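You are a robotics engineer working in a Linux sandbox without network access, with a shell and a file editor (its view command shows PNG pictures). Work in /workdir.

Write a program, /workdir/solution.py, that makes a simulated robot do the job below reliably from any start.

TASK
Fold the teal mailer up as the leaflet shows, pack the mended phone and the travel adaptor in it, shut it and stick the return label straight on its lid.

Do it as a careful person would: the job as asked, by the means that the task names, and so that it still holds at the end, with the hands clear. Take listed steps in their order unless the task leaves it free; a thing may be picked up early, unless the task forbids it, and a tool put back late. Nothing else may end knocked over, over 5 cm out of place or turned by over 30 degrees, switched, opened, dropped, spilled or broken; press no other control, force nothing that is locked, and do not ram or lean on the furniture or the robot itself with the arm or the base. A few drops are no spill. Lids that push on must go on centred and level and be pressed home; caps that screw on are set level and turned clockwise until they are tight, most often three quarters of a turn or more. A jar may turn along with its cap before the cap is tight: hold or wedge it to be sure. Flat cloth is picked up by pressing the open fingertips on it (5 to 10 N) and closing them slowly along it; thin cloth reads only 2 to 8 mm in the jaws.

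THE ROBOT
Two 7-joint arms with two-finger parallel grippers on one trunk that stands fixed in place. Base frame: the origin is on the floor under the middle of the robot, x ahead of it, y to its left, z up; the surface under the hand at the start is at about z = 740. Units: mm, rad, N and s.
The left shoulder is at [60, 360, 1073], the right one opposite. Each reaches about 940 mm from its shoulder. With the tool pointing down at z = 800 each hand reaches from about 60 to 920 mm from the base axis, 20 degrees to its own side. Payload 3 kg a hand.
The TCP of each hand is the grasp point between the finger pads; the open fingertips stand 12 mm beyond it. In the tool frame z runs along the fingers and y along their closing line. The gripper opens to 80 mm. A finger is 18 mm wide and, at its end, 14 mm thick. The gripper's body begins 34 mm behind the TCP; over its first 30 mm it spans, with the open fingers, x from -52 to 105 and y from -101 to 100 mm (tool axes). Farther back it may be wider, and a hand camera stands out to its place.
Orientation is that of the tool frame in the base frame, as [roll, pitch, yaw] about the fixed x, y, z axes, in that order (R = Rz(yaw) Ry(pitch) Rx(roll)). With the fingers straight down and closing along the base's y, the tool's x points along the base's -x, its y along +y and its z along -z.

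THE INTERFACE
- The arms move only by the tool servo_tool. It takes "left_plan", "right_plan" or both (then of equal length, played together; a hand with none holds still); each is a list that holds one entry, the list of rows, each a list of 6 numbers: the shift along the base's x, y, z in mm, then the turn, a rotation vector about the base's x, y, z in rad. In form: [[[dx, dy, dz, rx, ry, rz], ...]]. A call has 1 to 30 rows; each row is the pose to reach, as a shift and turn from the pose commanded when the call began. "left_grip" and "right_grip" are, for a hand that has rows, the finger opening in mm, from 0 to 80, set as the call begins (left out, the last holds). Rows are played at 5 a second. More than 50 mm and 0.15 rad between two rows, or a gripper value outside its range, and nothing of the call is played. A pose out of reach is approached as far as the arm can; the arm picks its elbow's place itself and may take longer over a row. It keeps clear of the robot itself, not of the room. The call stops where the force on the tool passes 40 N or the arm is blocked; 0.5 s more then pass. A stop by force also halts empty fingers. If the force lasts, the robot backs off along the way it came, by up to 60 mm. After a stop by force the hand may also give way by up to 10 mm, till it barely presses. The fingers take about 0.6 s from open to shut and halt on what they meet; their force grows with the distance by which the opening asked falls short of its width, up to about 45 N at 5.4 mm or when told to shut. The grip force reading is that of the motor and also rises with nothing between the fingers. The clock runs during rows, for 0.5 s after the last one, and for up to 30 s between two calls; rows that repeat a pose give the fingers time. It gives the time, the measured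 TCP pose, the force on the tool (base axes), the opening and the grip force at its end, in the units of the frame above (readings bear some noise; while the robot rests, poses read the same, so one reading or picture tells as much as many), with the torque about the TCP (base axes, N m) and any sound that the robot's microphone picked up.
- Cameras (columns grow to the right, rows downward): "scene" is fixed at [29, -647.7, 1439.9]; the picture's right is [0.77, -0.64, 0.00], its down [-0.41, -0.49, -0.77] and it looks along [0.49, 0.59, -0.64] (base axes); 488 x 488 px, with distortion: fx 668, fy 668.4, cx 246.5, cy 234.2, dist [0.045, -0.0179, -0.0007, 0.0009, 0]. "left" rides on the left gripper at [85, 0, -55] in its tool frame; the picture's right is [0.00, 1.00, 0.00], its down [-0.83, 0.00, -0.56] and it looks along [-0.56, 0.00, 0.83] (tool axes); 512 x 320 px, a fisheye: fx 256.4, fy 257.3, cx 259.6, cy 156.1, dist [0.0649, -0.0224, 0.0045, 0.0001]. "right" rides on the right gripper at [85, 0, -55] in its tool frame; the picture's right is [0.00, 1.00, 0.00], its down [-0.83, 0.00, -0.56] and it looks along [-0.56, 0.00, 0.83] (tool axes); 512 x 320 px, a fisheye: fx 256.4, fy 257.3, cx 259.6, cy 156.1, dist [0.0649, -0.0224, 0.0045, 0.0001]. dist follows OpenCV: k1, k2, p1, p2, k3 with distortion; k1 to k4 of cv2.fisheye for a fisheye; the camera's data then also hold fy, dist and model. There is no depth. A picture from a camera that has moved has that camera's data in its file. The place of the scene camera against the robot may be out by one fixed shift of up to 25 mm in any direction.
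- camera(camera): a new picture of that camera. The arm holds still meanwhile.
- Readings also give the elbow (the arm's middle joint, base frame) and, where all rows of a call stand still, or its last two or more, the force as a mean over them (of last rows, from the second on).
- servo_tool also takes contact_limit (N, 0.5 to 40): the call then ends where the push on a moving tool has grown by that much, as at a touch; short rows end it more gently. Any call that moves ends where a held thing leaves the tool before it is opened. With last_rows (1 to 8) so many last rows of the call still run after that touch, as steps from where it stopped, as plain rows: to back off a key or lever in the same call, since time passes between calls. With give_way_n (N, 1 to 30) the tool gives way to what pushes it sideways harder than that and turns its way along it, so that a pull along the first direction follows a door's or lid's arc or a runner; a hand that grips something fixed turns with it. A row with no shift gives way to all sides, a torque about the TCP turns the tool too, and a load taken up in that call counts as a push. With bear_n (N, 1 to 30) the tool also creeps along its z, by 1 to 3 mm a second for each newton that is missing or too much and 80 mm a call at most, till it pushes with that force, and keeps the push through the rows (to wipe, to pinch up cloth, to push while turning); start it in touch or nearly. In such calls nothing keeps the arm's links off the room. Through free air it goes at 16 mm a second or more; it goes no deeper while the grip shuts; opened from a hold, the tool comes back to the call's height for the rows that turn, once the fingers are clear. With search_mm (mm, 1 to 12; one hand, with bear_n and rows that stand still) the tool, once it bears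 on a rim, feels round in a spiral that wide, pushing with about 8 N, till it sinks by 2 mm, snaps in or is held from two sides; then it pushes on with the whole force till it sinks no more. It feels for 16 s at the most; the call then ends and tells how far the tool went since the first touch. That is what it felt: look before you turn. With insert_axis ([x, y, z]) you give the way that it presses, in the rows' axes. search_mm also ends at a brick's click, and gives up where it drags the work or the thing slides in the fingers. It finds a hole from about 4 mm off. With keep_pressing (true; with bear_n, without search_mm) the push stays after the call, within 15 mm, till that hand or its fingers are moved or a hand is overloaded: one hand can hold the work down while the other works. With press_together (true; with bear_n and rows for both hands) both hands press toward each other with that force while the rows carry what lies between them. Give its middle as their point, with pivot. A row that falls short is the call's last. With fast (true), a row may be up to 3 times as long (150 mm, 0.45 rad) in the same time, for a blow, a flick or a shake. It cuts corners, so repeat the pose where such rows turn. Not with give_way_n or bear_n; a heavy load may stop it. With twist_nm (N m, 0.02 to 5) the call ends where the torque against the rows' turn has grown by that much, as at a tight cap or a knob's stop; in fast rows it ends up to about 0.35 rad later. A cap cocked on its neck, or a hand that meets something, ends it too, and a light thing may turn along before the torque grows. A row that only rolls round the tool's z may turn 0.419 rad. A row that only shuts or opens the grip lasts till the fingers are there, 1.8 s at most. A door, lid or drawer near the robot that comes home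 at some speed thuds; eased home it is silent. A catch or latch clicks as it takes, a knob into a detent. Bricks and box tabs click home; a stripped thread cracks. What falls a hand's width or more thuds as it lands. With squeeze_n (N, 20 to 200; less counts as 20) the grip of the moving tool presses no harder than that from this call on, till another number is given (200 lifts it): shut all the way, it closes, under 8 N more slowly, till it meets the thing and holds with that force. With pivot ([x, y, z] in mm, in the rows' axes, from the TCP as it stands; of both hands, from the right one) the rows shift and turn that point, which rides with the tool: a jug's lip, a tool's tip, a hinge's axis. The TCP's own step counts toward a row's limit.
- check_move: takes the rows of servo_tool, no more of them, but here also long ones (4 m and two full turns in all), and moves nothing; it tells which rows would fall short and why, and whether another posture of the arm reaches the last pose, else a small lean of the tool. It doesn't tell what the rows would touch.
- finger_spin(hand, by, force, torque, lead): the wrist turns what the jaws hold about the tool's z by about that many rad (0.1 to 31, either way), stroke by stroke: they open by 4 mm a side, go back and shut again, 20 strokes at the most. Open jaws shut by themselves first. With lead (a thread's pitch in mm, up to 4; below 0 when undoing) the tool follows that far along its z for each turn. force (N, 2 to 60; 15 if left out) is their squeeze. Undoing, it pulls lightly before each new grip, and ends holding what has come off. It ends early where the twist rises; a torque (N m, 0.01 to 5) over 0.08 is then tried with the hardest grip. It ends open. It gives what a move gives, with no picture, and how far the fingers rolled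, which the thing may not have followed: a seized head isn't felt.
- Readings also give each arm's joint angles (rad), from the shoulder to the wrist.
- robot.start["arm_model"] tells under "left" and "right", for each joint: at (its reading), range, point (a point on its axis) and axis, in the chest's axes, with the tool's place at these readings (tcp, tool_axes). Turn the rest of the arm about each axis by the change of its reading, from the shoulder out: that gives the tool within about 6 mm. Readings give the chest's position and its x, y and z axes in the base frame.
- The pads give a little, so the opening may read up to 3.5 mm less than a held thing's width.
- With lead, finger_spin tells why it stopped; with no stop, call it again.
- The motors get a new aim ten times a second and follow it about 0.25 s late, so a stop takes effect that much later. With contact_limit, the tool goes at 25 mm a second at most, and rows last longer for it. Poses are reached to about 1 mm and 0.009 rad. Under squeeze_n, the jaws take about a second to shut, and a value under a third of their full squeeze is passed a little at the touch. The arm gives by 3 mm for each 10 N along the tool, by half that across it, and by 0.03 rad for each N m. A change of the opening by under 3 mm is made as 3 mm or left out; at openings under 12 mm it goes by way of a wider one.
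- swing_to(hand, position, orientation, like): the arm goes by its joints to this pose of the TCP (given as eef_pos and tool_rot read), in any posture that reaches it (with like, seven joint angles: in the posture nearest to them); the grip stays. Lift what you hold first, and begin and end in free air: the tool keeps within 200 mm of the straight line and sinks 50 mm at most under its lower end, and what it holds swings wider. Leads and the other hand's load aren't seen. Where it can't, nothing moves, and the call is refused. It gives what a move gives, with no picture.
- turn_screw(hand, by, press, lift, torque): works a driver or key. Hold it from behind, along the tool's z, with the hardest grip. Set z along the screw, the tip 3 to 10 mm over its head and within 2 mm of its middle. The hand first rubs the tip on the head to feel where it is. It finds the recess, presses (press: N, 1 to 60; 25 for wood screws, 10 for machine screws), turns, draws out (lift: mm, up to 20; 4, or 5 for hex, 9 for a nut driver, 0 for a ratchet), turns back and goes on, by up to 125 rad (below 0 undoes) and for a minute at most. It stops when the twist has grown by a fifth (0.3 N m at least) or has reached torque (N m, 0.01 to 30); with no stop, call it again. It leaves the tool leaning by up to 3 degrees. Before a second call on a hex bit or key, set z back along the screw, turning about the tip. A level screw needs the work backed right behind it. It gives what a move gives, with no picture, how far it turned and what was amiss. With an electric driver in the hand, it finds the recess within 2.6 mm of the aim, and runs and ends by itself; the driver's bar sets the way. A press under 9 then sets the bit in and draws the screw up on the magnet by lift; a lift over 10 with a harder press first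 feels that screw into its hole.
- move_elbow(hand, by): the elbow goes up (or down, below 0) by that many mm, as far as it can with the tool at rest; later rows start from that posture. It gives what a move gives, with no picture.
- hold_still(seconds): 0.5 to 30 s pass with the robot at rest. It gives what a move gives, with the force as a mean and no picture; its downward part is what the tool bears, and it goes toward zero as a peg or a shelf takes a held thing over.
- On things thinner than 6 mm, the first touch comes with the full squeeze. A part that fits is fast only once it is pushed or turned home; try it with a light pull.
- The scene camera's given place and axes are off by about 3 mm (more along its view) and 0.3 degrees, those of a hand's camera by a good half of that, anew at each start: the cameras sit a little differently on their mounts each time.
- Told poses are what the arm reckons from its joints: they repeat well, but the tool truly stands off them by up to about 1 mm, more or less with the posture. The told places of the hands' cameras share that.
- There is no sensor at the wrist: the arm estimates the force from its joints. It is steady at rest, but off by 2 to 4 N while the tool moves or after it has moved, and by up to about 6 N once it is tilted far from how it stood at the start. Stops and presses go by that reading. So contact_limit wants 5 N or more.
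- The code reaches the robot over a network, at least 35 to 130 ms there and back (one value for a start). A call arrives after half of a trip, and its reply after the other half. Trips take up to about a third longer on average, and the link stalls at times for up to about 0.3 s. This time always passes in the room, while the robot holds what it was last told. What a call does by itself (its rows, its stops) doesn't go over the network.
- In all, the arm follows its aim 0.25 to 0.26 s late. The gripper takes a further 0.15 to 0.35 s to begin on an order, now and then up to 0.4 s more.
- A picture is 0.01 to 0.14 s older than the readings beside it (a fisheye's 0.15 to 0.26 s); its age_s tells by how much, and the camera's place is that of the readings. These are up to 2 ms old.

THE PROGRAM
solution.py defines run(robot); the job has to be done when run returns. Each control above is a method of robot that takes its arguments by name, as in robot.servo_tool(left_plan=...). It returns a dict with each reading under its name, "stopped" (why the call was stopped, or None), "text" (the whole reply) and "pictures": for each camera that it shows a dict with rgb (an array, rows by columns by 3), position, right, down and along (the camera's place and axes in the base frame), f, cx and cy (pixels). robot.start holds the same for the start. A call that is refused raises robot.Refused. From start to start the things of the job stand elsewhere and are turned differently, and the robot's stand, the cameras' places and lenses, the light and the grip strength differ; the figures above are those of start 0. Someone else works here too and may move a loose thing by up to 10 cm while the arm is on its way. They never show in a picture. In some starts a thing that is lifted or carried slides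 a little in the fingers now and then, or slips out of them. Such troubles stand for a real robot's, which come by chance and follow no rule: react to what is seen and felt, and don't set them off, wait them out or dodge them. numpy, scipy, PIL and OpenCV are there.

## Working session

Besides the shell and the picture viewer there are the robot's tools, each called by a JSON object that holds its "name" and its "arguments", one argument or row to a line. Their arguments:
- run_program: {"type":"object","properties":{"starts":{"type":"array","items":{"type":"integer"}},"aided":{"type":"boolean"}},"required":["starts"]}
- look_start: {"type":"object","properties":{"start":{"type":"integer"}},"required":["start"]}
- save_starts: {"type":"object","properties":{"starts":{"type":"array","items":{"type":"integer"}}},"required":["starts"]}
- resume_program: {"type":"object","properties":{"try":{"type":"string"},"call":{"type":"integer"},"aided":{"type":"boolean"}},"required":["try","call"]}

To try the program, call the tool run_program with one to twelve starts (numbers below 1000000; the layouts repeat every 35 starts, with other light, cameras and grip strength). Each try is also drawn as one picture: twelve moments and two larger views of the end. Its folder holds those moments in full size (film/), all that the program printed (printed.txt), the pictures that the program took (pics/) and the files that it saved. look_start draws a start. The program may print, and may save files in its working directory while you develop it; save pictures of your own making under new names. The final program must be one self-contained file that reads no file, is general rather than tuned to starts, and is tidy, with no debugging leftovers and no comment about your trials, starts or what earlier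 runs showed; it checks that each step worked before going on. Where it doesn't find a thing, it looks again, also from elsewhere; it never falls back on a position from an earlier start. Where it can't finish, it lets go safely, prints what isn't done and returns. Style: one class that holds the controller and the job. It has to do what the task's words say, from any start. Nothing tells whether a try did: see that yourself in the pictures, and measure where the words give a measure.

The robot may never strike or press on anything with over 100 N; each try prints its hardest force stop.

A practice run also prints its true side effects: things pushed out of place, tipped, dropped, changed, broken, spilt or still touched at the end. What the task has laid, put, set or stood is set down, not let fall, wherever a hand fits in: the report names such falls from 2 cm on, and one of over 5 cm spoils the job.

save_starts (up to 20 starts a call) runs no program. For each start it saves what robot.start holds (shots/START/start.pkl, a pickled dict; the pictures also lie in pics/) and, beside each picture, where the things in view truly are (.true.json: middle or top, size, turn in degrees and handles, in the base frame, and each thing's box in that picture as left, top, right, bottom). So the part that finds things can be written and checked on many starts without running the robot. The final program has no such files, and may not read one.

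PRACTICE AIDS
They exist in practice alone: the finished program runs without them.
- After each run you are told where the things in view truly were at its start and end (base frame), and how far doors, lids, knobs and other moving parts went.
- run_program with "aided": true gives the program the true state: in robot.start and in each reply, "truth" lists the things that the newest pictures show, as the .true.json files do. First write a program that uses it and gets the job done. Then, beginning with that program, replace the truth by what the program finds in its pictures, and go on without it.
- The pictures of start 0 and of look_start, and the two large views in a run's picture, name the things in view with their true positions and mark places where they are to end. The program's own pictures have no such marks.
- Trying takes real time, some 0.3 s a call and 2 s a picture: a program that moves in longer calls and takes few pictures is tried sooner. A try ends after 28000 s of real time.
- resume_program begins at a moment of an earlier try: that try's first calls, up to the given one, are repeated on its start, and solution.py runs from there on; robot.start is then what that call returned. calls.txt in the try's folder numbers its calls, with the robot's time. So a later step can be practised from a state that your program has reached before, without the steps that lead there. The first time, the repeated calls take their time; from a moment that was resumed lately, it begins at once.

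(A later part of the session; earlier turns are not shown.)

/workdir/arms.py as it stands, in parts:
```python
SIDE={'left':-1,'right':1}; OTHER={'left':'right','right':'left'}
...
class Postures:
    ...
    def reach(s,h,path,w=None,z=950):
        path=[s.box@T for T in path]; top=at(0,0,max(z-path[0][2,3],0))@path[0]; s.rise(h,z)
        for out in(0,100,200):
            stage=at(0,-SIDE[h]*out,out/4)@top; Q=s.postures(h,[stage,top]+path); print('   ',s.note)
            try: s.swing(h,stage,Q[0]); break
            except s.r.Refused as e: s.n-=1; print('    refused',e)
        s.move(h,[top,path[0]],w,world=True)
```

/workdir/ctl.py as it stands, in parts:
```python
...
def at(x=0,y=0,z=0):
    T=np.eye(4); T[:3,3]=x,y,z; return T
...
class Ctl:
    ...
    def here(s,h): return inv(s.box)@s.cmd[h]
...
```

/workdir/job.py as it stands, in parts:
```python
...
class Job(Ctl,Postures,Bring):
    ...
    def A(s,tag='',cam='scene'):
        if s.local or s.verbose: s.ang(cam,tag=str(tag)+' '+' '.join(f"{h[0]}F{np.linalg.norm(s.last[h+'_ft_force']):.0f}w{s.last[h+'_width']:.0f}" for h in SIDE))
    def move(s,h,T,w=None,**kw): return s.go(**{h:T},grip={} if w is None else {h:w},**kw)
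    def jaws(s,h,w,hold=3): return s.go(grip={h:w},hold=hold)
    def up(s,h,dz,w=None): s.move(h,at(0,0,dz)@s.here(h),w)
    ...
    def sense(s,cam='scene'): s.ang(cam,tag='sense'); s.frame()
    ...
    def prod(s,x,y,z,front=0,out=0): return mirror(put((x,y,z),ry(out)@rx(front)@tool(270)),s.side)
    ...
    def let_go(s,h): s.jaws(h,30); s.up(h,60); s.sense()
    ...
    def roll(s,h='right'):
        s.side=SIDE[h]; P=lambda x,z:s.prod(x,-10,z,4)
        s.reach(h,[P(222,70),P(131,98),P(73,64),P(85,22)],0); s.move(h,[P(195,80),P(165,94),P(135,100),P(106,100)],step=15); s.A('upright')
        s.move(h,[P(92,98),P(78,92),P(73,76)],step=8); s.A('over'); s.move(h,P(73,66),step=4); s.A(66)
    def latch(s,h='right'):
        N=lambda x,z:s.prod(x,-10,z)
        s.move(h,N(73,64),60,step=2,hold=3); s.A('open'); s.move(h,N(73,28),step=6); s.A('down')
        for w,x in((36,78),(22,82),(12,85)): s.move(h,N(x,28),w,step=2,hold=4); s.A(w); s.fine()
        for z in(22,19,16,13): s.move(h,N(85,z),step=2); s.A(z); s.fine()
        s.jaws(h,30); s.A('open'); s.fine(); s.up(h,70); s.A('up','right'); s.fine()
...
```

```bash
cd /workdir && ls && wc -l ctl.py arms.py bring.py job.py off.py mk.py && cat ctl.py
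```

```text
arms.py
bring.py
clr.py
ctl.py
dev.py
devlib.py
e1.py
e2.py
e3.py
e4.py
e5.py
fitc.py
g1.py
jl.py
job.py
job_D.py
job_h2.py
job_keep.py
job_tent.py
job_v1.py
kin.py
lib0.py
loc.py
mk.py
mom.py
mont.py
o.sh
off.py
pics
runs
shots
sim.py
solution.py
start0
t1.py
t2.py
t3.py
t4.py
t5.py
t6.py
t7.py
t8.py
truth.py
v
vis.py
   86 ctl.py
   44 arms.py
   44 bring.py
   96 job.py
   17 off.py
   21 mk.py
  308 total
import numpy as np, cv2, time
from scipy.spatial.transform import Rotation as Rot
np.set_printoptions(precision=1,suppress=True,linewidth=200)
D=np.pi/180
def V(*a): return np.array(a,float)
def at(x=0,y=0,z=0):
    T=np.eye(4); T[:3,3]=x,y,z; return T
def turn(v):
    T=np.eye(4); T[:3,:3]=Rot.from_rotvec(v).as_matrix(); return T
def rx(a): return turn([a*D,0,0])
def ry(a): return turn([0,a*D,0])
def rz(a): return turn([0,0,a*D])
inv=np.linalg.inv
DOWN=np.diag([-1.,1,-1,1])
def tool(cam,tilt=0): return rz(cam-180)@ry(tilt)@DOWN
def put(p,R,off=(0,0,12)): return at(*p)@R@at(*-V(*off))
def mirror(T,s): return np.diag([s,1,1,1.])@T@np.diag([1,s,1,1.])
def sind(a): return np.sin(a*D)
def cosd(a): return np.cos(a*D)
SH={'teal mailer ':'','front wall':'F','back wall':'B','left ':'l','right ':'r','front ear':'fe','back ear':'be','outer wall':'O','wall top':'T','inner wall':'I','lid wing':'W','tuck flap':'K','lid':'L'}
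LOG=[]
class Halt(Exception): pass
class Ctl:
    def __init__(s,robot):
        s.r=robot; s.last=robot.start; s.n=0; s.cmd={h:s.pose(h) for h in('left','right')}; s.box=at(0,0,740); s.th={}; s.local=type(robot).__name__=='Sim'
        s.model=robot.start.get('arm_model'); s.chest=at(*robot.start['chest position']); s.chest[:3,:3]=np.array(robot.start['chest axes']).T
        for t in robot.start.get('truth') or []: s.th[t['name']]=t
    def pose(s,h):
        T=at(*s.last[h+'_eef_pos']); T[:3,:3]=Rot.from_euler('xyz',s.last[h+'_tool_rot']).as_matrix(); return T
    def frame(s):
        m=s.th['teal mailer']; s.box=at(m['centre'][0],m['centre'][1],740)@rz(m['yaw'])
    def here(s,h): return inv(s.box)@s.cmd[h]
    def go(s,step=45,astep=8,grip={},hold=0,world=False,ease=True,**kw):
        T={h:kw.pop(h) for h in('left','right') if h in kw}
        T={h:[q if world else s.box@q for q in ([w] if isinstance(w,np.ndarray) else w)] for h,w in T.items()}
        for h in grip: T.setdefault(h,[s.cmd[h]])
        K=max(len(w) for w in T.values()); T={h:[s.cmd[h]]+w+[w[-1]]*(K-len(w)) for h,w in T.items()}
        d={h:[(b[:3,3]-a[:3,3],Rot.from_matrix(b[:3,:3]@a[:3,:3].T).as_rotvec()) for a,b in zip(w,w[1:])] for h,w in T.items()}
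        cost=np.max([[max(np.linalg.norm(p)/step,np.linalg.norm(v)/D/astep,1e-6) for p,v in w] for w in d.values()],0); cum=np.r_[0,np.cumsum(cost)]
        tail=[0.12,0.3,0.6] if ease and np.linalg.norm([w[-1][0] for w in d.values()],axis=1).max()/cost[-1]>12 else []
        left=np.r_[0,np.cumsum(tail)]; left=left[left<cum[-1]]; n=int(np.ceil(cum[-1]-left[-1]-1e-6)) or 1
        us=np.r_[np.linspace(0,cum[-1]-left[-1],n+1)[1:-1],cum[-1]-left[::-1]]; rows={h:[] for h in T}
        for u in us:
            k=min(np.searchsorted(cum,u,'right')-1,K-1); t=(u-cum[k])/cost[k]
            for h in T:
                Q=turn(d[h][k][1]*t)@T[h][k]; Q[:3,3]=T[h][k][:3,3]+d[h][k][0]*t; rows[h].append(Q)
        for h in T: rows[h]+=[rows[h][-1]]*hold
        N=len(us)+hold; i=0
        while i<N:
            m=min(N-i,20 if N-i>30 else 30); a={}
            rel=lambda h,Q:np.r_[Q[:3,3]-s.cmd[h][:3,3],Rot.from_matrix(Q[:3,:3]@s.cmd[h][:3,:3].T).as_rotvec()]
            while m>1 and max(np.linalg.norm(rel(h,Q)[3:]) for h in T for Q in rows[h][i:i+m])>2.9: m-=1
            for h in T:
                a[h+'_plan']=[[rel(h,Q).tolist() for Q in rows[h][i:i+m]]]
                if h in grip: a[h+'_grip']=grip[h]
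            s.last=s.r.servo_tool(**a,**kw); s.n+=1; i+=m
            LOG.append((s.n,{h:rows[h][i-m:i] for h in T},{k:v for k,v in s.last.items() if k not in('pictures','truth','text')}))
            short='out of reach' in s.last['text']
            for h in T: s.cmd[h]=s.pose(h) if s.last['stopped'] or short or 'bear_n' in kw else rows[h][i-1]
            ex=[l[:300] for l in s.last['text'].split('\n') if l and not l.startswith(('left_','right_','chest','clock','left joints allow','right joints allow','stops so'))]
            if ex: print('   #',s.n,ex)
            if short or s.last['stopped']:
                if short or 'contact_limit' not in kw: raise Halt(s.last['stopped'])
                break
        return s.last
    def swing(s,h,T,like):
        s.n+=1; s.last=s.r.swing_to(hand=h,position=T[:3,3].tolist(),orientation=Rot.from_matrix(T[:3,:3]).as_euler('xyz').tolist(),like=list(like)); s.cmd[h]=s.pose(h)
        LOG.append((s.n,{h:[]},{k:v for k,v in s.last.items() if k not in('pictures','truth','text')}))
        if s.last['stopped']: raise Halt(s.last['stopped'])
    def st(s,*hs,tag=''):
        R=s.box[:3,:3].T
        print(f'[{s.n}]',tag,*[x for h in hs for x in (h[0],'p',(inv(s.box)@s.pose(h))[:3,3],'e',R@(s.pose(h)-s.cmd[h])[:3,3],'F',R@s.last[h+'_ft_force'],'w',s.last[h+'_width'])])
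    def ang(s,*cams,tag=''):
        seen={}
        for c in cams or ['scene']:
            s.n+=1
            for t in s.r.camera(camera=c).get('truth') or []: seen[t['name']]=t
        s.th.update(seen); o=[]
        for n,t in sorted(seen.items()):
            if 'now' in t and abs(t['now'])>1.5:
                for a,b in SH.items(): n=n.replace(a,b)
                o.append(f"{n}={t['now']:.0f}")
        m=seen.get('teal mailer')
        if m: o+=['| base',str((inv(s.box)@np.r_[m['centre'],1])[:3]),f"yaw {m['yaw']:.1f} t{m['tilt']:.0f}"]
        if s.local: o+=['|',s.r.contacts()]; s.r.snap(tag)
        print(f'[{s.n}]',tag,' '.join(o))
```

```bash
cd /workdir && cat job.py
```

```text
FRONT=at(0,-51.5,1.5)@rz(180)
def panel(C,x,a,r,cam,lean=0): return C@rx(a)@at(x,r,0)@rx(-90)@ry(lean)@tool(cam)
def tipped(b): return at(0,51.5,1.5)@rx(-b)@at(0,-51.5,-1.5)
SWING=[(10,84,2),(20,78,2),(32,68,3),(45,57,3),(58,46,4),(70,36,4),(82,26,4),(95,15,4),(108,5,4)]
PRESS=[(118,1,14),(128,0,22),(139,0,29)]
class Job(Ctl,Postures,Bring):
    edge=380; wy=100; verbose=False
    def A(s,tag='',cam='scene'):
        if s.local or s.verbose: s.ang(cam,tag=str(tag)+' '+' '.join(f"{h[0]}F{np.linalg.norm(s.last[h+'_ft_force']):.0f}w{s.last[h+'_width']:.0f}" for h in SIDE))
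    def move(s,h,T,w=None,**kw): return s.go(**{h:T},grip={} if w is None else {h:w},**kw)
    def jaws(s,h,w,hold=3): return s.go(grip={h:w},hold=hold)
    def up(s,h,dz,w=None): s.move(h,at(0,0,dz)@s.here(h),w)
    def back(s,h,d,w=None): s.move(h,s.here(h)@at(0,0,-d),w)
    def home(s,h): s.reach(h,[inv(s.box)@at(540,-SIDE[h]*300+s.wy/2,980)@tool(180)])
    def sense(s,cam='scene'): s.ang(cam,tag='sense'); s.frame()
    def setup(s):
        s.edge,s.wy=397,68; s.frame(); P=lambda n:at(*s.th[n]['centre'][:2],740)@rz(s.th[n]['yaw'])
        s.things={'feeder':(P('return label')@at(0,39,0),V(60,72),True),'phone':(P('mended phone'),V(29,60),False),'adaptor':(P('travel adaptor'),V(21,23),False)}
        for k in range(4):
            if np.abs(s.box-at(s.edge+79,s.wy,740)@rz(-90)).max()>0.05: s.slide(*s.stroke()); s.A('slid')
        s.home('right')
    def pin(s,h,T,force=16):
        P=lambda z:at(0,0,z)@T; s.reach(h,[P(9)],0)
        free=s.last[h+'_ft_force'][2]; s.move(h,P(-1.5),step=3); s.move(h,P(-1.5-np.clip((force-s.last[h+'_ft_force'][2]+free)/3,0,5)),step=1.5); s.A('pinned')
    def front(s):
        h='right'; s.pin('left',put((-70,10,0),tool(0,30),(-9,0,12))); G=lambda a:panel(FRONT,-50,a,52.5,180); R=G(45).copy(); R[:3,3]=0
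        under=lambda u,z:put((FRONT@V(-50,62.5+u,z,1))[:3],R,(0,22,-10))
        s.reach(h,[under(45,60),under(45,-7),G(45),G(115)],44); s.move(h,[under(45,-7),under(2,-7)],step=20)
        s.move(h,G(45),step=10); s.jaws(h,0); s.A('shut'); s.home('left')
        s.move(h,[G(a) for a in range(49,125,5)],astep=6); s.A("bent"); s.move(h,[G(a) for a in range(120,79,-10)])
        d=at(0,50,0); s.move(h,d@G(80)); s.box=s.box@d
        s.move(h,[G(73),G(66)]); s.jaws(h,30); s.back(h,60); s.A('free'); s.home(h)
    def wall(s,side,a,x=64,lean=20): return mirror(panel(FRONT,x,a,46,0,lean),-side)
    def hold_front(s,h,G,w=66,then=[]):
        out=at(0,-14*(w>50),0)
        s.reach(h,[at(0,0,50)@out@G,G]+then,w); s.move(h,[at(0,0,-4)@out@G],step=20); s.A('round')
        s.move(h,[at(0,0,-2)@out@G,at(0,0,-1)@G],0,step=5,hold=2); s.A('held')
    def drop_front(s,h):
        G=s.here(h); s.jaws(h,22,1); s.move(h,[at(0,-26,0)@G],step=8); s.jaws(h,50,1); s.move(h,at(0,-26,50)@G); s.sense()
    def place(s,x): return inv(s.box)@at(x,s.wy,740)@rz(-90)
    def rear(s):
        s.wy=80
        h,o='right','left'; G=lambda b,a,y=0,z=-2:at(0,y,z)@tipped(b)@s.wall(1,a); P=s.place(max(s.edge-30,430))
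        s.hold_front(h,s.wall(1,88),66,[P@G(0,84)]+[P@G(*w) for w in SWING+PRESS]); s.move(h,P@G(0,84,0,0),step=25); s.box=s.box@P; s.A('carried')
        s.pin(o,mirror(put((45,195,0),rx(-12)@tool(0,-20),(9,0,12)),-1),20)
        s.move(h,[G(*w) for w in SWING],step=12,astep=6); s.A('swung')
        s.up(o,20); T=s.here(o); s.move(o,[at(-60,30,10)@T,at(-140,30,100)@T]); s.home(o); s.A('alone')
        s.move(h,[G(*w) for w in PRESS],step=12,astep=6); s.A('pressed')
        s.wait(9); s.box=s.box@at(0,25,0); s.move(h,[G(130,4),G(115,12),G(100,20),G(85,29,0,2),G(72,36,0,5)],step=20); s.A('eased')
        P=s.place(530); s.move(h,[P@G(b,90-0.75*b,0,5) for b in range(72,-1,-12)]+[P@G(0,91,0,-1)],step=25); s.box=s.box@P; s.A('down')
    side=1
    def wait(s,t): s.n+=1; s.last=s.r.hold_still(seconds=t)
    def tip(s,p,lean,cam=180,yaw=0): return mirror(put(p[:3],rz(yaw)@ry(lean)@tool(cam)),s.side)
    def prod(s,x,y,z,front=0,out=0): return mirror(put((x,y,z),ry(out)@rx(front)@tool(270)),s.side)
    def ear(s,k,a):
        hinge=at(0,51.5*k,1.5)@rx(-2*(k>0))@at(84.9,0,0)@rz(-k*a)
        return mirror(hinge@put((34,0,30),ry(36)@tool(0) if k>0 else ry(3)@tool(180)),s.side)
    def crease(s,h,k):
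        E=lambda a:s.ear(k,a); y=3+24*k; P=lambda x,z=28:s.prod(x,y,z,12,20)
        s.move(h,E(0),step=15); s.A('astride'); s.jaws(h,0); s.A('shut'); s.move(h,[E(a) for a in range(10,91,10)],astep=6); s.A('90')
        s.jaws(h,26); s.move(h,[P(72),P(41)],step=8,hold=25); s.A('bent'); s.move(h,[P(74),P(90,85)],step=20); s.A('up')
    def ears(s,h):
        s.side=SIDE[h]; E=s.ear
        s.reach(h,[at(0,0,55)@E(-1,0),E(-1,90),s.prod(41,-21,28,12,20)],30); s.crease(h,-1)
        s.reach(h,[at(s.side*55,0,40)@E(1,0),E(1,0),E(1,45),E(1,90),s.prod(41,27,28,12,20)],46); s.crease(h,1)
    def earsR(s): s.ears('right')
    def earsL(s): s.ears('left')
    def let_go(s,h): s.jaws(h,30); s.up(h,60); s.sense()
    def swap(s): s.hold_front('left',s.wall(-1,90,58,17),40); s.let_go('right')
    def scoop(s,h='right'):
        s.side=SIDE[h]; o=OTHER[h]; G=s.here(o); T=lambda x,y,z:mirror(put((x,y,z),rx(40)@tool(90)),s.side)
        s.reach(h,[T(208,-70,70),T(205,-20,30),T(131,-30,98)],0,z=900); s.go(**{h:T(208,-70,32),o:at(0,15,62)@G},step=15)
        s.move(h,[T(208,-15,30),T(206,-15,42)],step=15)
        s.go(**{h:T(203,-30,48),o:G},step=15); s.A('level')
        s.move(h,[T(195,-30,58),T(179,-30,74),T(157,-30,90),T(131,-30,98),T(104,-30,98)],step=15,hold=20); s.A('raised')
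        s.move(h,[T(131,-30,98),T(165,-30,80),T(175,-85,80),T(175,-85,150)],step=25); s.sense(); s.A('free')
    def swap2(s): s.hold_front('right',s.wall(1,90,35,0),40); s.let_go('left')
    def wedge(s,a,roll,w=56):
        p=at(-88,51.5,1.5)@rx(a-90)@V(0,-38,50.8,1); return put(p[:3],rx(-roll)@mirror(ry(78)@tool(180),-1),(-9,-w/2-14,0))
    def vee(s):
        h='left'; W=s.wedge; press=dict(bear_n=20,insert_axis=[0,0,-1])
        s.reach(h,[at(-50,0,8)@W(64,16),at(0,0,8)@W(64,16),W(90,0)],56); s.move(h,at(0,0,7)@W(64,16),step=15); s.A('over')
        s.move(h,[W(64,16)]*2+[W(a,16) for a in range(66,91,2)]+[W(90,0)],step=3,astep=3,hold=3,**press); s.A('dragged')
        s.move(h,at(0,1,-1.5)@s.here(h),48,hold=6,keep_pressing=True,**press); s.A('clamped'); s.let_go('right')
    def roll(s,h='right'):
        s.side=SIDE[h]; P=lambda x,z:s.prod(x,-10,z,4)
        s.reach(h,[P(222,70),P(131,98),P(73,64),P(85,22)],0); s.move(h,[P(195,80),P(165,94),P(135,100),P(106,100)],step=15); s.A('upright')
        s.move(h,[P(92,98),P(78,92),P(73,76)],step=8); s.A('over'); s.move(h,P(73,66),step=4); s.A(66)
    def latch(s,h='right'):
        N=lambda x,z:s.prod(x,-10,z)
        s.move(h,N(73,64),60,step=2,hold=3); s.A('open'); s.move(h,N(73,28),step=6); s.A('down')
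        for w,x in((36,78),(22,82),(12,85)): s.move(h,N(x,28),w,step=2,hold=4); s.A(w); s.fine()
        for z in(22,19,16,13): s.move(h,N(85,z),step=2); s.A(z); s.fine()
        s.jaws(h,30); s.A('open'); s.fine(); s.up(h,70); s.A('up','right'); s.fine()
    def fine(s): print('      ',np.round([s.th['teal mailer right '+n]['now'] for n in('outer wall','wall top','inner wall')],1),s.last['right_width'],s.last.get('right_grasp_force'),(inv(s.box)@s.pose('right')@V(0,0,12,1))[:3],s.last['text'][-60:] if s.local else '')
STAGES=['setup','front','rear','earsL','swap','earsR','scoop','swap2','vee','roll','latch']
```

```bash
cd /workdir && cat arms.py bring.py && cat off.py o.sh mk.py
```

```text
SIDE={'left':-1,'right':1}; OTHER={'left':'right','right':'left'}
def between(a,b,t):
    T=turn(Rot.from_matrix(b[:3,:3]@a[:3,:3].T).as_rotvec()*t)@a; T[:3,3]=a[:3,3]+(b-a)[:3,3]*t; return T
def apart(a,b): return np.linalg.norm((a-b)[:3,3]),np.degrees(Rot.from_matrix(b[:3,:3]@a[:3,:3].T).magnitude())
class Postures:
    def links(s,h,Q):
        m=s.model[h]; T=np.tile(s.chest,(len(Q),1,1)); P=[]; A=[]; S=np.tile(np.eye(4),(len(Q),1,1))
        for q,q0,p,a in zip(Q.T,m['at'],np.array(m['point']),np.array(m['axis'])):
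            P.append(T[:,:3,:3]@p+T[:,:3,3]); A.append(T[:,:3,:3]@a)
            S[:,:3,:3]=Rot.from_rotvec(np.outer(q-q0,a)).as_matrix(); S[:,:3,3]=p-S[:,:3,:3]@p; T=T@S
        return T[:,:3,:3]@m['tcp']+T[:,:3,3],T[:,:3,:3]@np.array(m['tool_axes']).T,np.stack(P,1),np.stack(A,1)
    def track(s,h,Q,T,rounds):
        for i in range(rounds):
            p,R,P,A=s.links(h,Q); e=np.c_[(T[:3,3]-p)/400,Rot.from_matrix(T[:3,:3]@R.swapaxes(1,2)).as_rotvec()]
            J=np.concatenate([np.cross(A,p[:,None]-P)/400,A],2); d=(J@np.linalg.solve(J.swapaxes(1,2)@J+1e-3*np.eye(6),e[...,None]))[...,0]
            Q=Q+d*np.minimum(1,0.4/(np.abs(d).max(1,keepdims=True)+1e-9))
        return Q,np.linalg.norm(e,axis=1)
    def balls(s,h,Q):
        p,R,P,A=s.links(h,Q); e,w,z=P[:,3],P[:,4],R[:,:,2]
        return np.stack([e,(e+w)/2,(e+3*w)/4,w,w-70*A[:,5],w-45*A[:,5]+(e-w)/3,p-235*z,p-150*z],1)
    def postures(s,h,path):
        low,high=np.array(s.model[h]['range']).T; now=np.array(s.last[h+'_joint angles']); rng=np.random.default_rng(0)
        Q=np.vstack([now,V(0.3,0.2,0.1,2.2,0,0.7,-0.7)+rng.normal(0,1,(150,7))*V(1,.6,1,.2,.9,.5,1.6)]); Q=s.track(h,Q,path[0],30)[0]
        Q=Q0=(Q-(low+high)/2+np.pi)%(2*np.pi)-np.pi+(low+high)/2; margin=np.full(len(Q),0.4); out=np.full(len(Q),330.); free=np.full(len(Q),60.)
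        other=s.balls(OTHER[h],np.array([s.last[OTHER[h]+'_joint angles']]))[0]
        for a,b in zip(path[:1]+path,path):
            d,t=apart(a,b); n=int(max(d/40,t/8))+1
            for k in range(n):
                Q,miss=s.track(h,Q,between(a,b,(k+1)/n),3); B=s.balls(h,Q); elbow=B[:,0]; room=np.minimum(Q-low-0.35*np.eye(7)[3],high-Q)
                margin=np.minimum(margin,room.min(1)-20*np.maximum(miss-0.005,0)); y=-SIDE[h]*elbow[:,1]
                out=np.min([out,y,880-y,elbow[:,2]-850],0)
                free=np.min([free,np.linalg.norm(B[:,:,None]-other,axis=3).min((1,2))-110,B[:,:6,2].min(1)-805],0)
        score=margin+out/600+free/100-0.03*np.linalg.norm(Q0-now,axis=1); order=np.argsort(-score)
        s.note=f'{h} margin {margin[order[0]]:.2f} out {out[order[0]]:.0f} free {free[order[0]]:.0f} {np.round(Q0[order[0]],2).tolist()}'
        return Q0[order]
    def rise(s,h,z=950):
        if s.cmd[h][2,3]<z-1: s.move(h,at(0,0,z-s.cmd[h][2,3])@s.cmd[h],world=True)
    def reach(s,h,path,w=None,z=950):
        path=[s.box@T for T in path]; top=at(0,0,max(z-path[0][2,3],0))@path[0]; s.rise(h,z)
        for out in(0,100,200):
            stage=at(0,-SIDE[h]*out,out/4)@top; Q=s.postures(h,[stage,top]+path); print('   ',s.note)
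            try: s.swing(h,stage,Q[0]); break
            except s.r.Refused as e: s.n-=1; print('    refused',e)
        s.move(h,[top,path[0]],w,world=True)
def wrap(a): return (a+180)%360-180
def yaw_of(T): return np.degrees(np.arctan2(T[1,0],T[0,0]))
def along(points,step=15):
    P=np.array(points,float); return np.vstack([np.linspace(a,b,int(np.linalg.norm(b-a)/step)+2)[:-1] for a,b in zip(P,np.roll(P,-1,0))])
HALF=[(0,-114),(86,-114),(107,-112),(132,-100),(132,-53),(151.3,-53),(151.3,-48.5),(219.5,-45.5),(219.5,45.5),(151.3,48.5),(151.3,53),(132,53),(132,100),(107,112),(85,116),(100,126),(115,141),(130,160),(130,189),(78,206),(78,214),(71.5,214),(71.5,270),(0,270)]
OUTLINE=along(HALF+[(-x,y) for x,y in HALF[-2:0:-1]])
HAND=np.vstack([along([(-28,-102),(28,-102),(28,102),(-28,102)],25),along([(28,-20),(107,-20),(107,20),(28,20)],25)])
MID=at(0,42,0)
def spread(T,P): return P@np.swapaxes(T[...,:2,:2],-1,-2)+T[...,None,:2,3]
def gap(P,T,half):
    q=np.abs((P-T[:2,3])@T[:2,:2])-half
    return np.linalg.norm(np.maximum(q,0),axis=-1)+np.minimum(q.max(-1),0)
def nook(x,y,cam,slack,z=0):
    hx,hy=(8.8,13) if cam%180==0 else (13,8.8)
    return put((x+np.sign(x)*(hx+slack),y+np.sign(y)*(hy+slack),z),tool(cam))
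class Bring:
    def stroke(s):
        a=s.box@MID; goal=V(s.edge+121,s.wy); spot=goal+[65,0]; rest=wrap(-90-yaw_of(a)); here=a[:2,3]; best=None
        turns={rest if abs(rest)<100 else 0}|{d*k for d in(np.sign(rest),) for k in range(0,100,15) if k<abs(rest)}
        ends=[goal,spot,here,(here+spot)/2]+[spot+d for d in((-30,0),(25,0),(0,40),(-30,40))]
        cost=lambda t,e:abs(rest-t)+(0.1*np.linalg.norm(e-goal) if abs(rest-t)<1e-6 else 15+0.1*np.linalg.norm(e-spot))
        for t,e in sorted(((t,e) for t in turns for e in ends),key=lambda c:cost(*c)):
            if abs(t)+np.linalg.norm(e-here)<1e-6: continue
            P=np.array([at(*(e-here)*u)@a@rz(t*u)@inv(MID) for u in np.linspace(0,1,9)]); O=spread(P,OUTLINE)
            if any((g:=gap(O,T,half).min(1)).min()<min(8,g[0]-1) for T,half,tall in s.things.values()): continue
            for side in(1,-1):
                for far in((-132,53),(-78,206)):
                    pair=sorted([(side*132,-53),(side*far[0],far[1])],key=lambda c:-(P[4]@V(*c,0,1))[1]); plan={}; tips=[]; worth=0
                    for h,c in zip(('left','right'),pair):
                        ways=[]
                        for cam in(0,90,180,270):
                            G=P@nook(*c,cam,6); p=G[:,:2,3]; az=(yaw_of(P[4])+cam)%360+V(-t,t)/2; d=np.linalg.norm(p-[60,-360*SIDE[h]],axis=1)
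                            if np.abs(az-180-20*SIDE[h]).max()>100 or d.max()>790 or d.min()<340 or p[:,0].min()<s.edge: continue
                            if any(gap(spread(G,HAND) if tall else p,T,half).min()<(10 if tall else 26) for T,half,tall in s.things.values()): continue
                            ways.append((np.abs(az-180-10*SIDE[h]).max(),cam))
                        if ways: plan[h]=(*c,min(ways)[1]); tips.append(p)
                    if len(plan)==2 and (worth:=(tips[0]-tips[1])[:,1].min())>130 and (best is None or worth>best[0]): best=worth,plan,P
            if best: return best[1:]
    def slide(s,plan,P):
        low={h:0 for h in plan}; G=lambda slack,z:{h:nook(*c,slack,z+low[h]) for h,c in plan.items()}
        s.go(**G(7,120),grip={'left':0,'right':0}); s.go(**G(7,8)); s.go(**G(7,-0.7),step=2.5)
        low={h:s.pose(h)[2,3]-752 for h in plan}; s.go(**G(7,1)); s.go(**G(1,1),step=4)
        s.go(**{h:[p@g for p in P] for h,g in G(1,1).items()},world=True,step=20,astep=6); s.box=P[-1]
        s.go(**{h:[G(5,2)[h],G(5,120)[h]] for h in plan})
"""python3 off.py first last [az,el ...] : runs stages of job.py offline, from cached states"""
import sys,pickle,os; from sim import *
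src=open('ctl.py').read()+open('arms.py').read()+open('bring.py').read()+open('job.py').read(); exec(src)
def play(i,j,edge=380,wy=100,save=True,tweak=None):
    if i==1: r=Sim(pos=(edge+114-35,wy),edge=edge); b=Job(r); b.frame(); b.edge=edge; b.wy=wy
    else: r,d=pickle.load(open(f'v/st{i}.pkl','rb')); b=Job.__new__(Job); b.__dict__.update(d); b.r=r
    r.cards='CARDS' in os.environ; r.frames=[]; r.mute=tuple(f'{h}pad{f}~{p}' for h in'<>' for f in'ab' for p in'FK')
    if tweak: tweak(r,b)
    try:
        for k in range(i,j+1):
            print('==',STAGES[k]); getattr(b,STAGES[k])()
            if save: fr=r.frames; r.frames=[]; pickle.dump((r,{n:v for n,v in b.__dict__.items() if n!='r'}),open(f'v/st{k+1}.pkl','wb')); r.frames=fr
    except Halt as e: b.ang(tag='HALT '+str(e))
    return r,b
if __name__=='__main__':
    r,b=play(int(sys.argv[1]),int(sys.argv[2])); views=[tuple(map(float,a.split(','))) for a in sys.argv[3:]]
    if views: r.film('v/m1.png',[v[:2] for v in views],(b.box@V(0,views[0][3] if len(views[0])>3 else 40,70,1))[:3],scale=views[0][2] if len(views[0])>2 else .8,cols=4)
#!/bin/bash
python3 off.py "$@" 2>&1 | sed -E 's/ [lr](fe|be|I|T|W|O)=-?[0-3]\b//g; s/ L=-?[0-3]\b//; s/ [lr][FH]:[0-9]\b//g; s/l:j[0-9] (0\.[3-9]|1\.)[0-9]+ //; s/r:j[0-9] (0\.[3-9]|1\.)[0-9]+ //; s/ +/ /g' | cut -c1-230
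"""python3 mk.py first last [run]  : builds solution.py for stages first..last (state from that run's folder)"""
import sys,glob,pickle,base64
first,last=sys.argv[1:3]; src=''.join(open(f).read() for f in('ctl.py','arms.py','bring.py','job.py')); state=None
if len(sys.argv)>3:
    d=glob.glob(f'runs/{int(sys.argv[3]):03d}_*')[0]; raw=open(f'{d}/{first}.pkl','rb').read(); state=base64.b64encode(raw).decode()
    print('resume',d.split('/')[1],'call',pickle.loads(raw)['n'])
open('solution.py','w').write(src+f'''
import pickle,base64,traceback
STATE={state!r}
def run(robot):
    b=Job(robot); b.verbose=True
    if STATE: b.__dict__.update(pickle.loads(base64.b64decode(STATE)))
    try:
        for k in range(STAGES.index({first!r}),len(STAGES)+1):
            name=STAGES[k] if k<len(STAGES) else 'end'
            pickle.dump({{n:v for n,v in b.__dict__.items() if n not in('r','last')}},open(name+'.pkl','wb'))
            if k>STAGES.index({last!r}): break
            print('==',name,b.n,round(b.last['clock'])); getattr(b,name)()
    except Halt as e: print('HALT',e,[l for l in traceback.format_exc().split('\\n') if 'line' in l][1][-30:]); b.st('left','right'); b.ang('scene')
    finally: pickle.dump(LOG,open('log.pkl','wb'))
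''')
```

```bash
cd /workdir && time ./o.sh 8 10 200,35,1.1,0 2>&1 | tail -30
```

```text
== vee
 left margin 0.40 out 330 free 60 [2.06, -0.51, -2.12, 2.34, 1.08, 1.13, 0.93]
[149] over lF1w56 rF2w3 B=68 F=88 lbe=76 lfe=81 lW=9 rbe=78 rfe=83 rW=4 rO=42 | base [0.1 0.3 3. ] yaw -89.3 t2 | <palm~lW:1 | gap 25LW
[151] dragged lF20w56 rF2w3 B=92 F=88 lbe=76 lfe=81 lW=8 rbe=88 rfe=82 rW=4 rO=38 | base [-0. 0.9 2.5] yaw -88.9 t1 | <finb~lbe:21 lF:21 | gap 82TP
[153] clamped lF21w48 rF2w3 B=92 F=88 lbe=75 lfe=80 lW=8 rbe=88 rfe=82 rW=4 rO=38 | base [0.1 1. 2.6] yaw -89.2 t1 | <finb~lbe:26 <finb~lfe:4 lF:28 | gap 91CL tab 39
[156] sense B=92 F=87 lbe=75 lfe=80 lW=8 rbe=88 rfe=82 rW=4 rO=37 | base [0.7 2.5 1.9] yaw -89.1 t0 | <finb~lbe:20 <finb~lfe:3 <padb~lfe:8 >palm~K:2 >palm~L:2 lF:21 | gap 91CL tab 39
== roll
 right margin 0.40 out 330 free 60 [-0.96, 0.3, 1.4, 2.35, -0.49, 0.73, 0.78]
[161] HALT force right 41 B=91 F=86 lbe=89 lfe=95 lW=11 rbe=88 rfe=84 rI=18 rW=6 rO=55 rT=12 | base [-16.1 1.3 5.3] yaw -90.1 t2 | <finb~lbe:21 <finb~lfe:15 <padb~lfe:13 <palm~lW:15 >fina~rItab:41 lF:36 lH:24 rF:41 rH:39 | gap 117
real	0m7.662s
user	0m7.681s
sys	0m0.089s
```

View /workdir/v/m1.png

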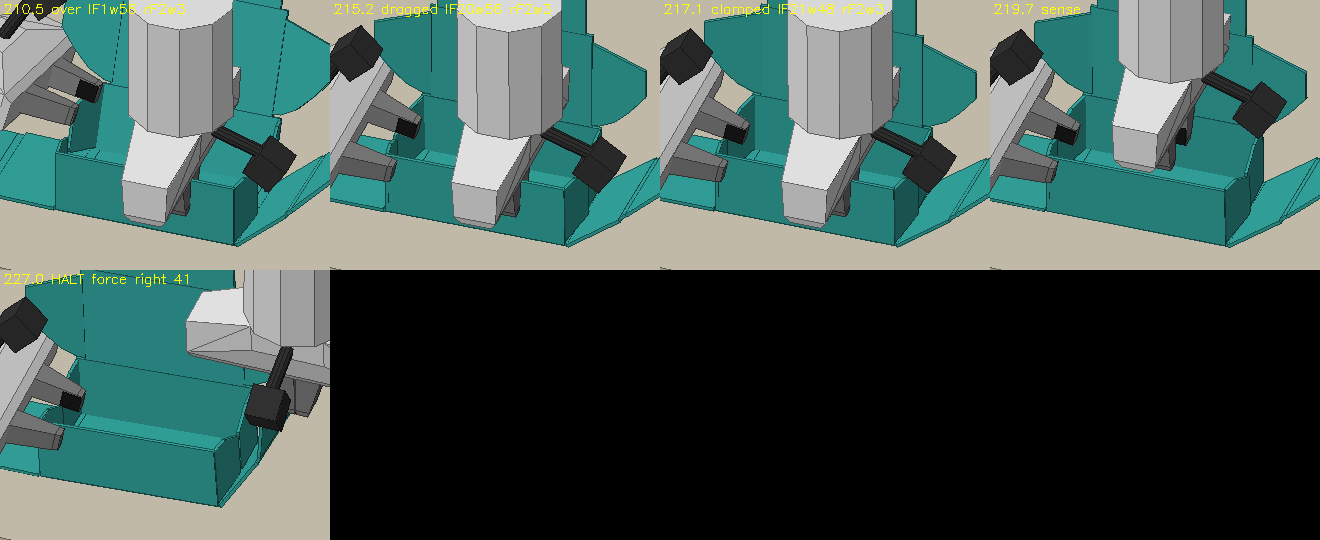

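```bash
cd /workdir && python3 - <<'E'
s=open('job.py').read()
old=s[s.index("    def roll(s"):s.index("    def latch(s")]
new='''    def roll(s,h='right'):
        s.side=SIDE[h]; P=lambda x,z,out=0:s.prod(x,-10,z,4,out)
        s.reach(h,[P(225,45,35),P(131,98),P(73,64),P(85,22)],0); s.move(h,[P(195,55,35),P(165,80,28),P(135,97,14),P(106,100)],step=15); s.A('upright')
        s.move(h,[P(92,98),P(78,92),P(73,76)],step=8); s.A('over'); s.move(h,P(73,66),step=4); s.A(66)
'''
s=s.replace(old,new)
s=s.replace("def let_go(s,h): s.jaws(h,30); s.up(h,60); s.sense()","def let_go(s,h): s.jaws(h,30); T=s.here(h); s.move(h,[at(0,-8,30)@T,at(0,-40,70)@T]); s.sense()")
s=s.replace("at(0,1,-1.5)@s.here(h),48,","at(0,1,-1.5)@s.here(h),46,")
open('job.py','w').write(s)
E
./o.sh 8 10 180,8,1.1,0 2>&1 | tail -30
```

```text
== vee
 left margin 0.40 out 330 free 60 [2.06, -0.51, -2.12, 2.34, 1.08, 1.13, 0.93]
[149] over lF1w56 rF2w3 B=68 F=88 lbe=76 lfe=81 lW=9 rbe=78 rfe=83 rW=4 rO=42 | base [0.1 0.3 3. ] yaw -89.3 t2 | <palm~lW:1 | gap 25LW
[151] dragged lF20w56 rF2w3 B=92 F=88 lbe=76 lfe=81 lW=8 rbe=88 rfe=82 rW=4 rO=38 | base [-0. 0.9 2.5] yaw -88.9 t1 | <finb~lbe:21 lF:21 | gap 82TP
[153] clamped lF21w48 rF2w3 B=92 F=88 lbe=75 lfe=80 lW=8 rbe=88 rfe=82 rW=4 rO=38 | base [0.1 1.1 2.5] yaw -89.1 t1 | <finb~lbe:26 <finb~lfe:20 lF:28 | gap 91CL tab 39
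[156] sense B=92 F=88 lbe=76 lfe=80 lW=8 rbe=88 rfe=82 rW=4 rO=38 | base [0.1 1.7 2. ] yaw -88.9 t0 | <finb~lbe:20 <finb~lfe:20 lF:21 | gap 91CL tab 39
== roll
 right margin 0.40 out 309 free 60 [-1.26, 0.85, 1.47, 2.48, -0.58, 0.46, 0.61]
[161] HALT force right 40 B=92 F=88 lbe=76 lfe=80 lW=8 rbe=88 rfe=85 rI=16 rW=4 rO=56 rT=12 | base [-1.1 1.4 6.7] yaw -89.0 t3 | <finb~lbe:20 <finb~lfe:19 >fina~rI:18 >fina~rItab:20 lF:33 lH:20 rF:40 rH:37 | gap 119CP tab 39
```

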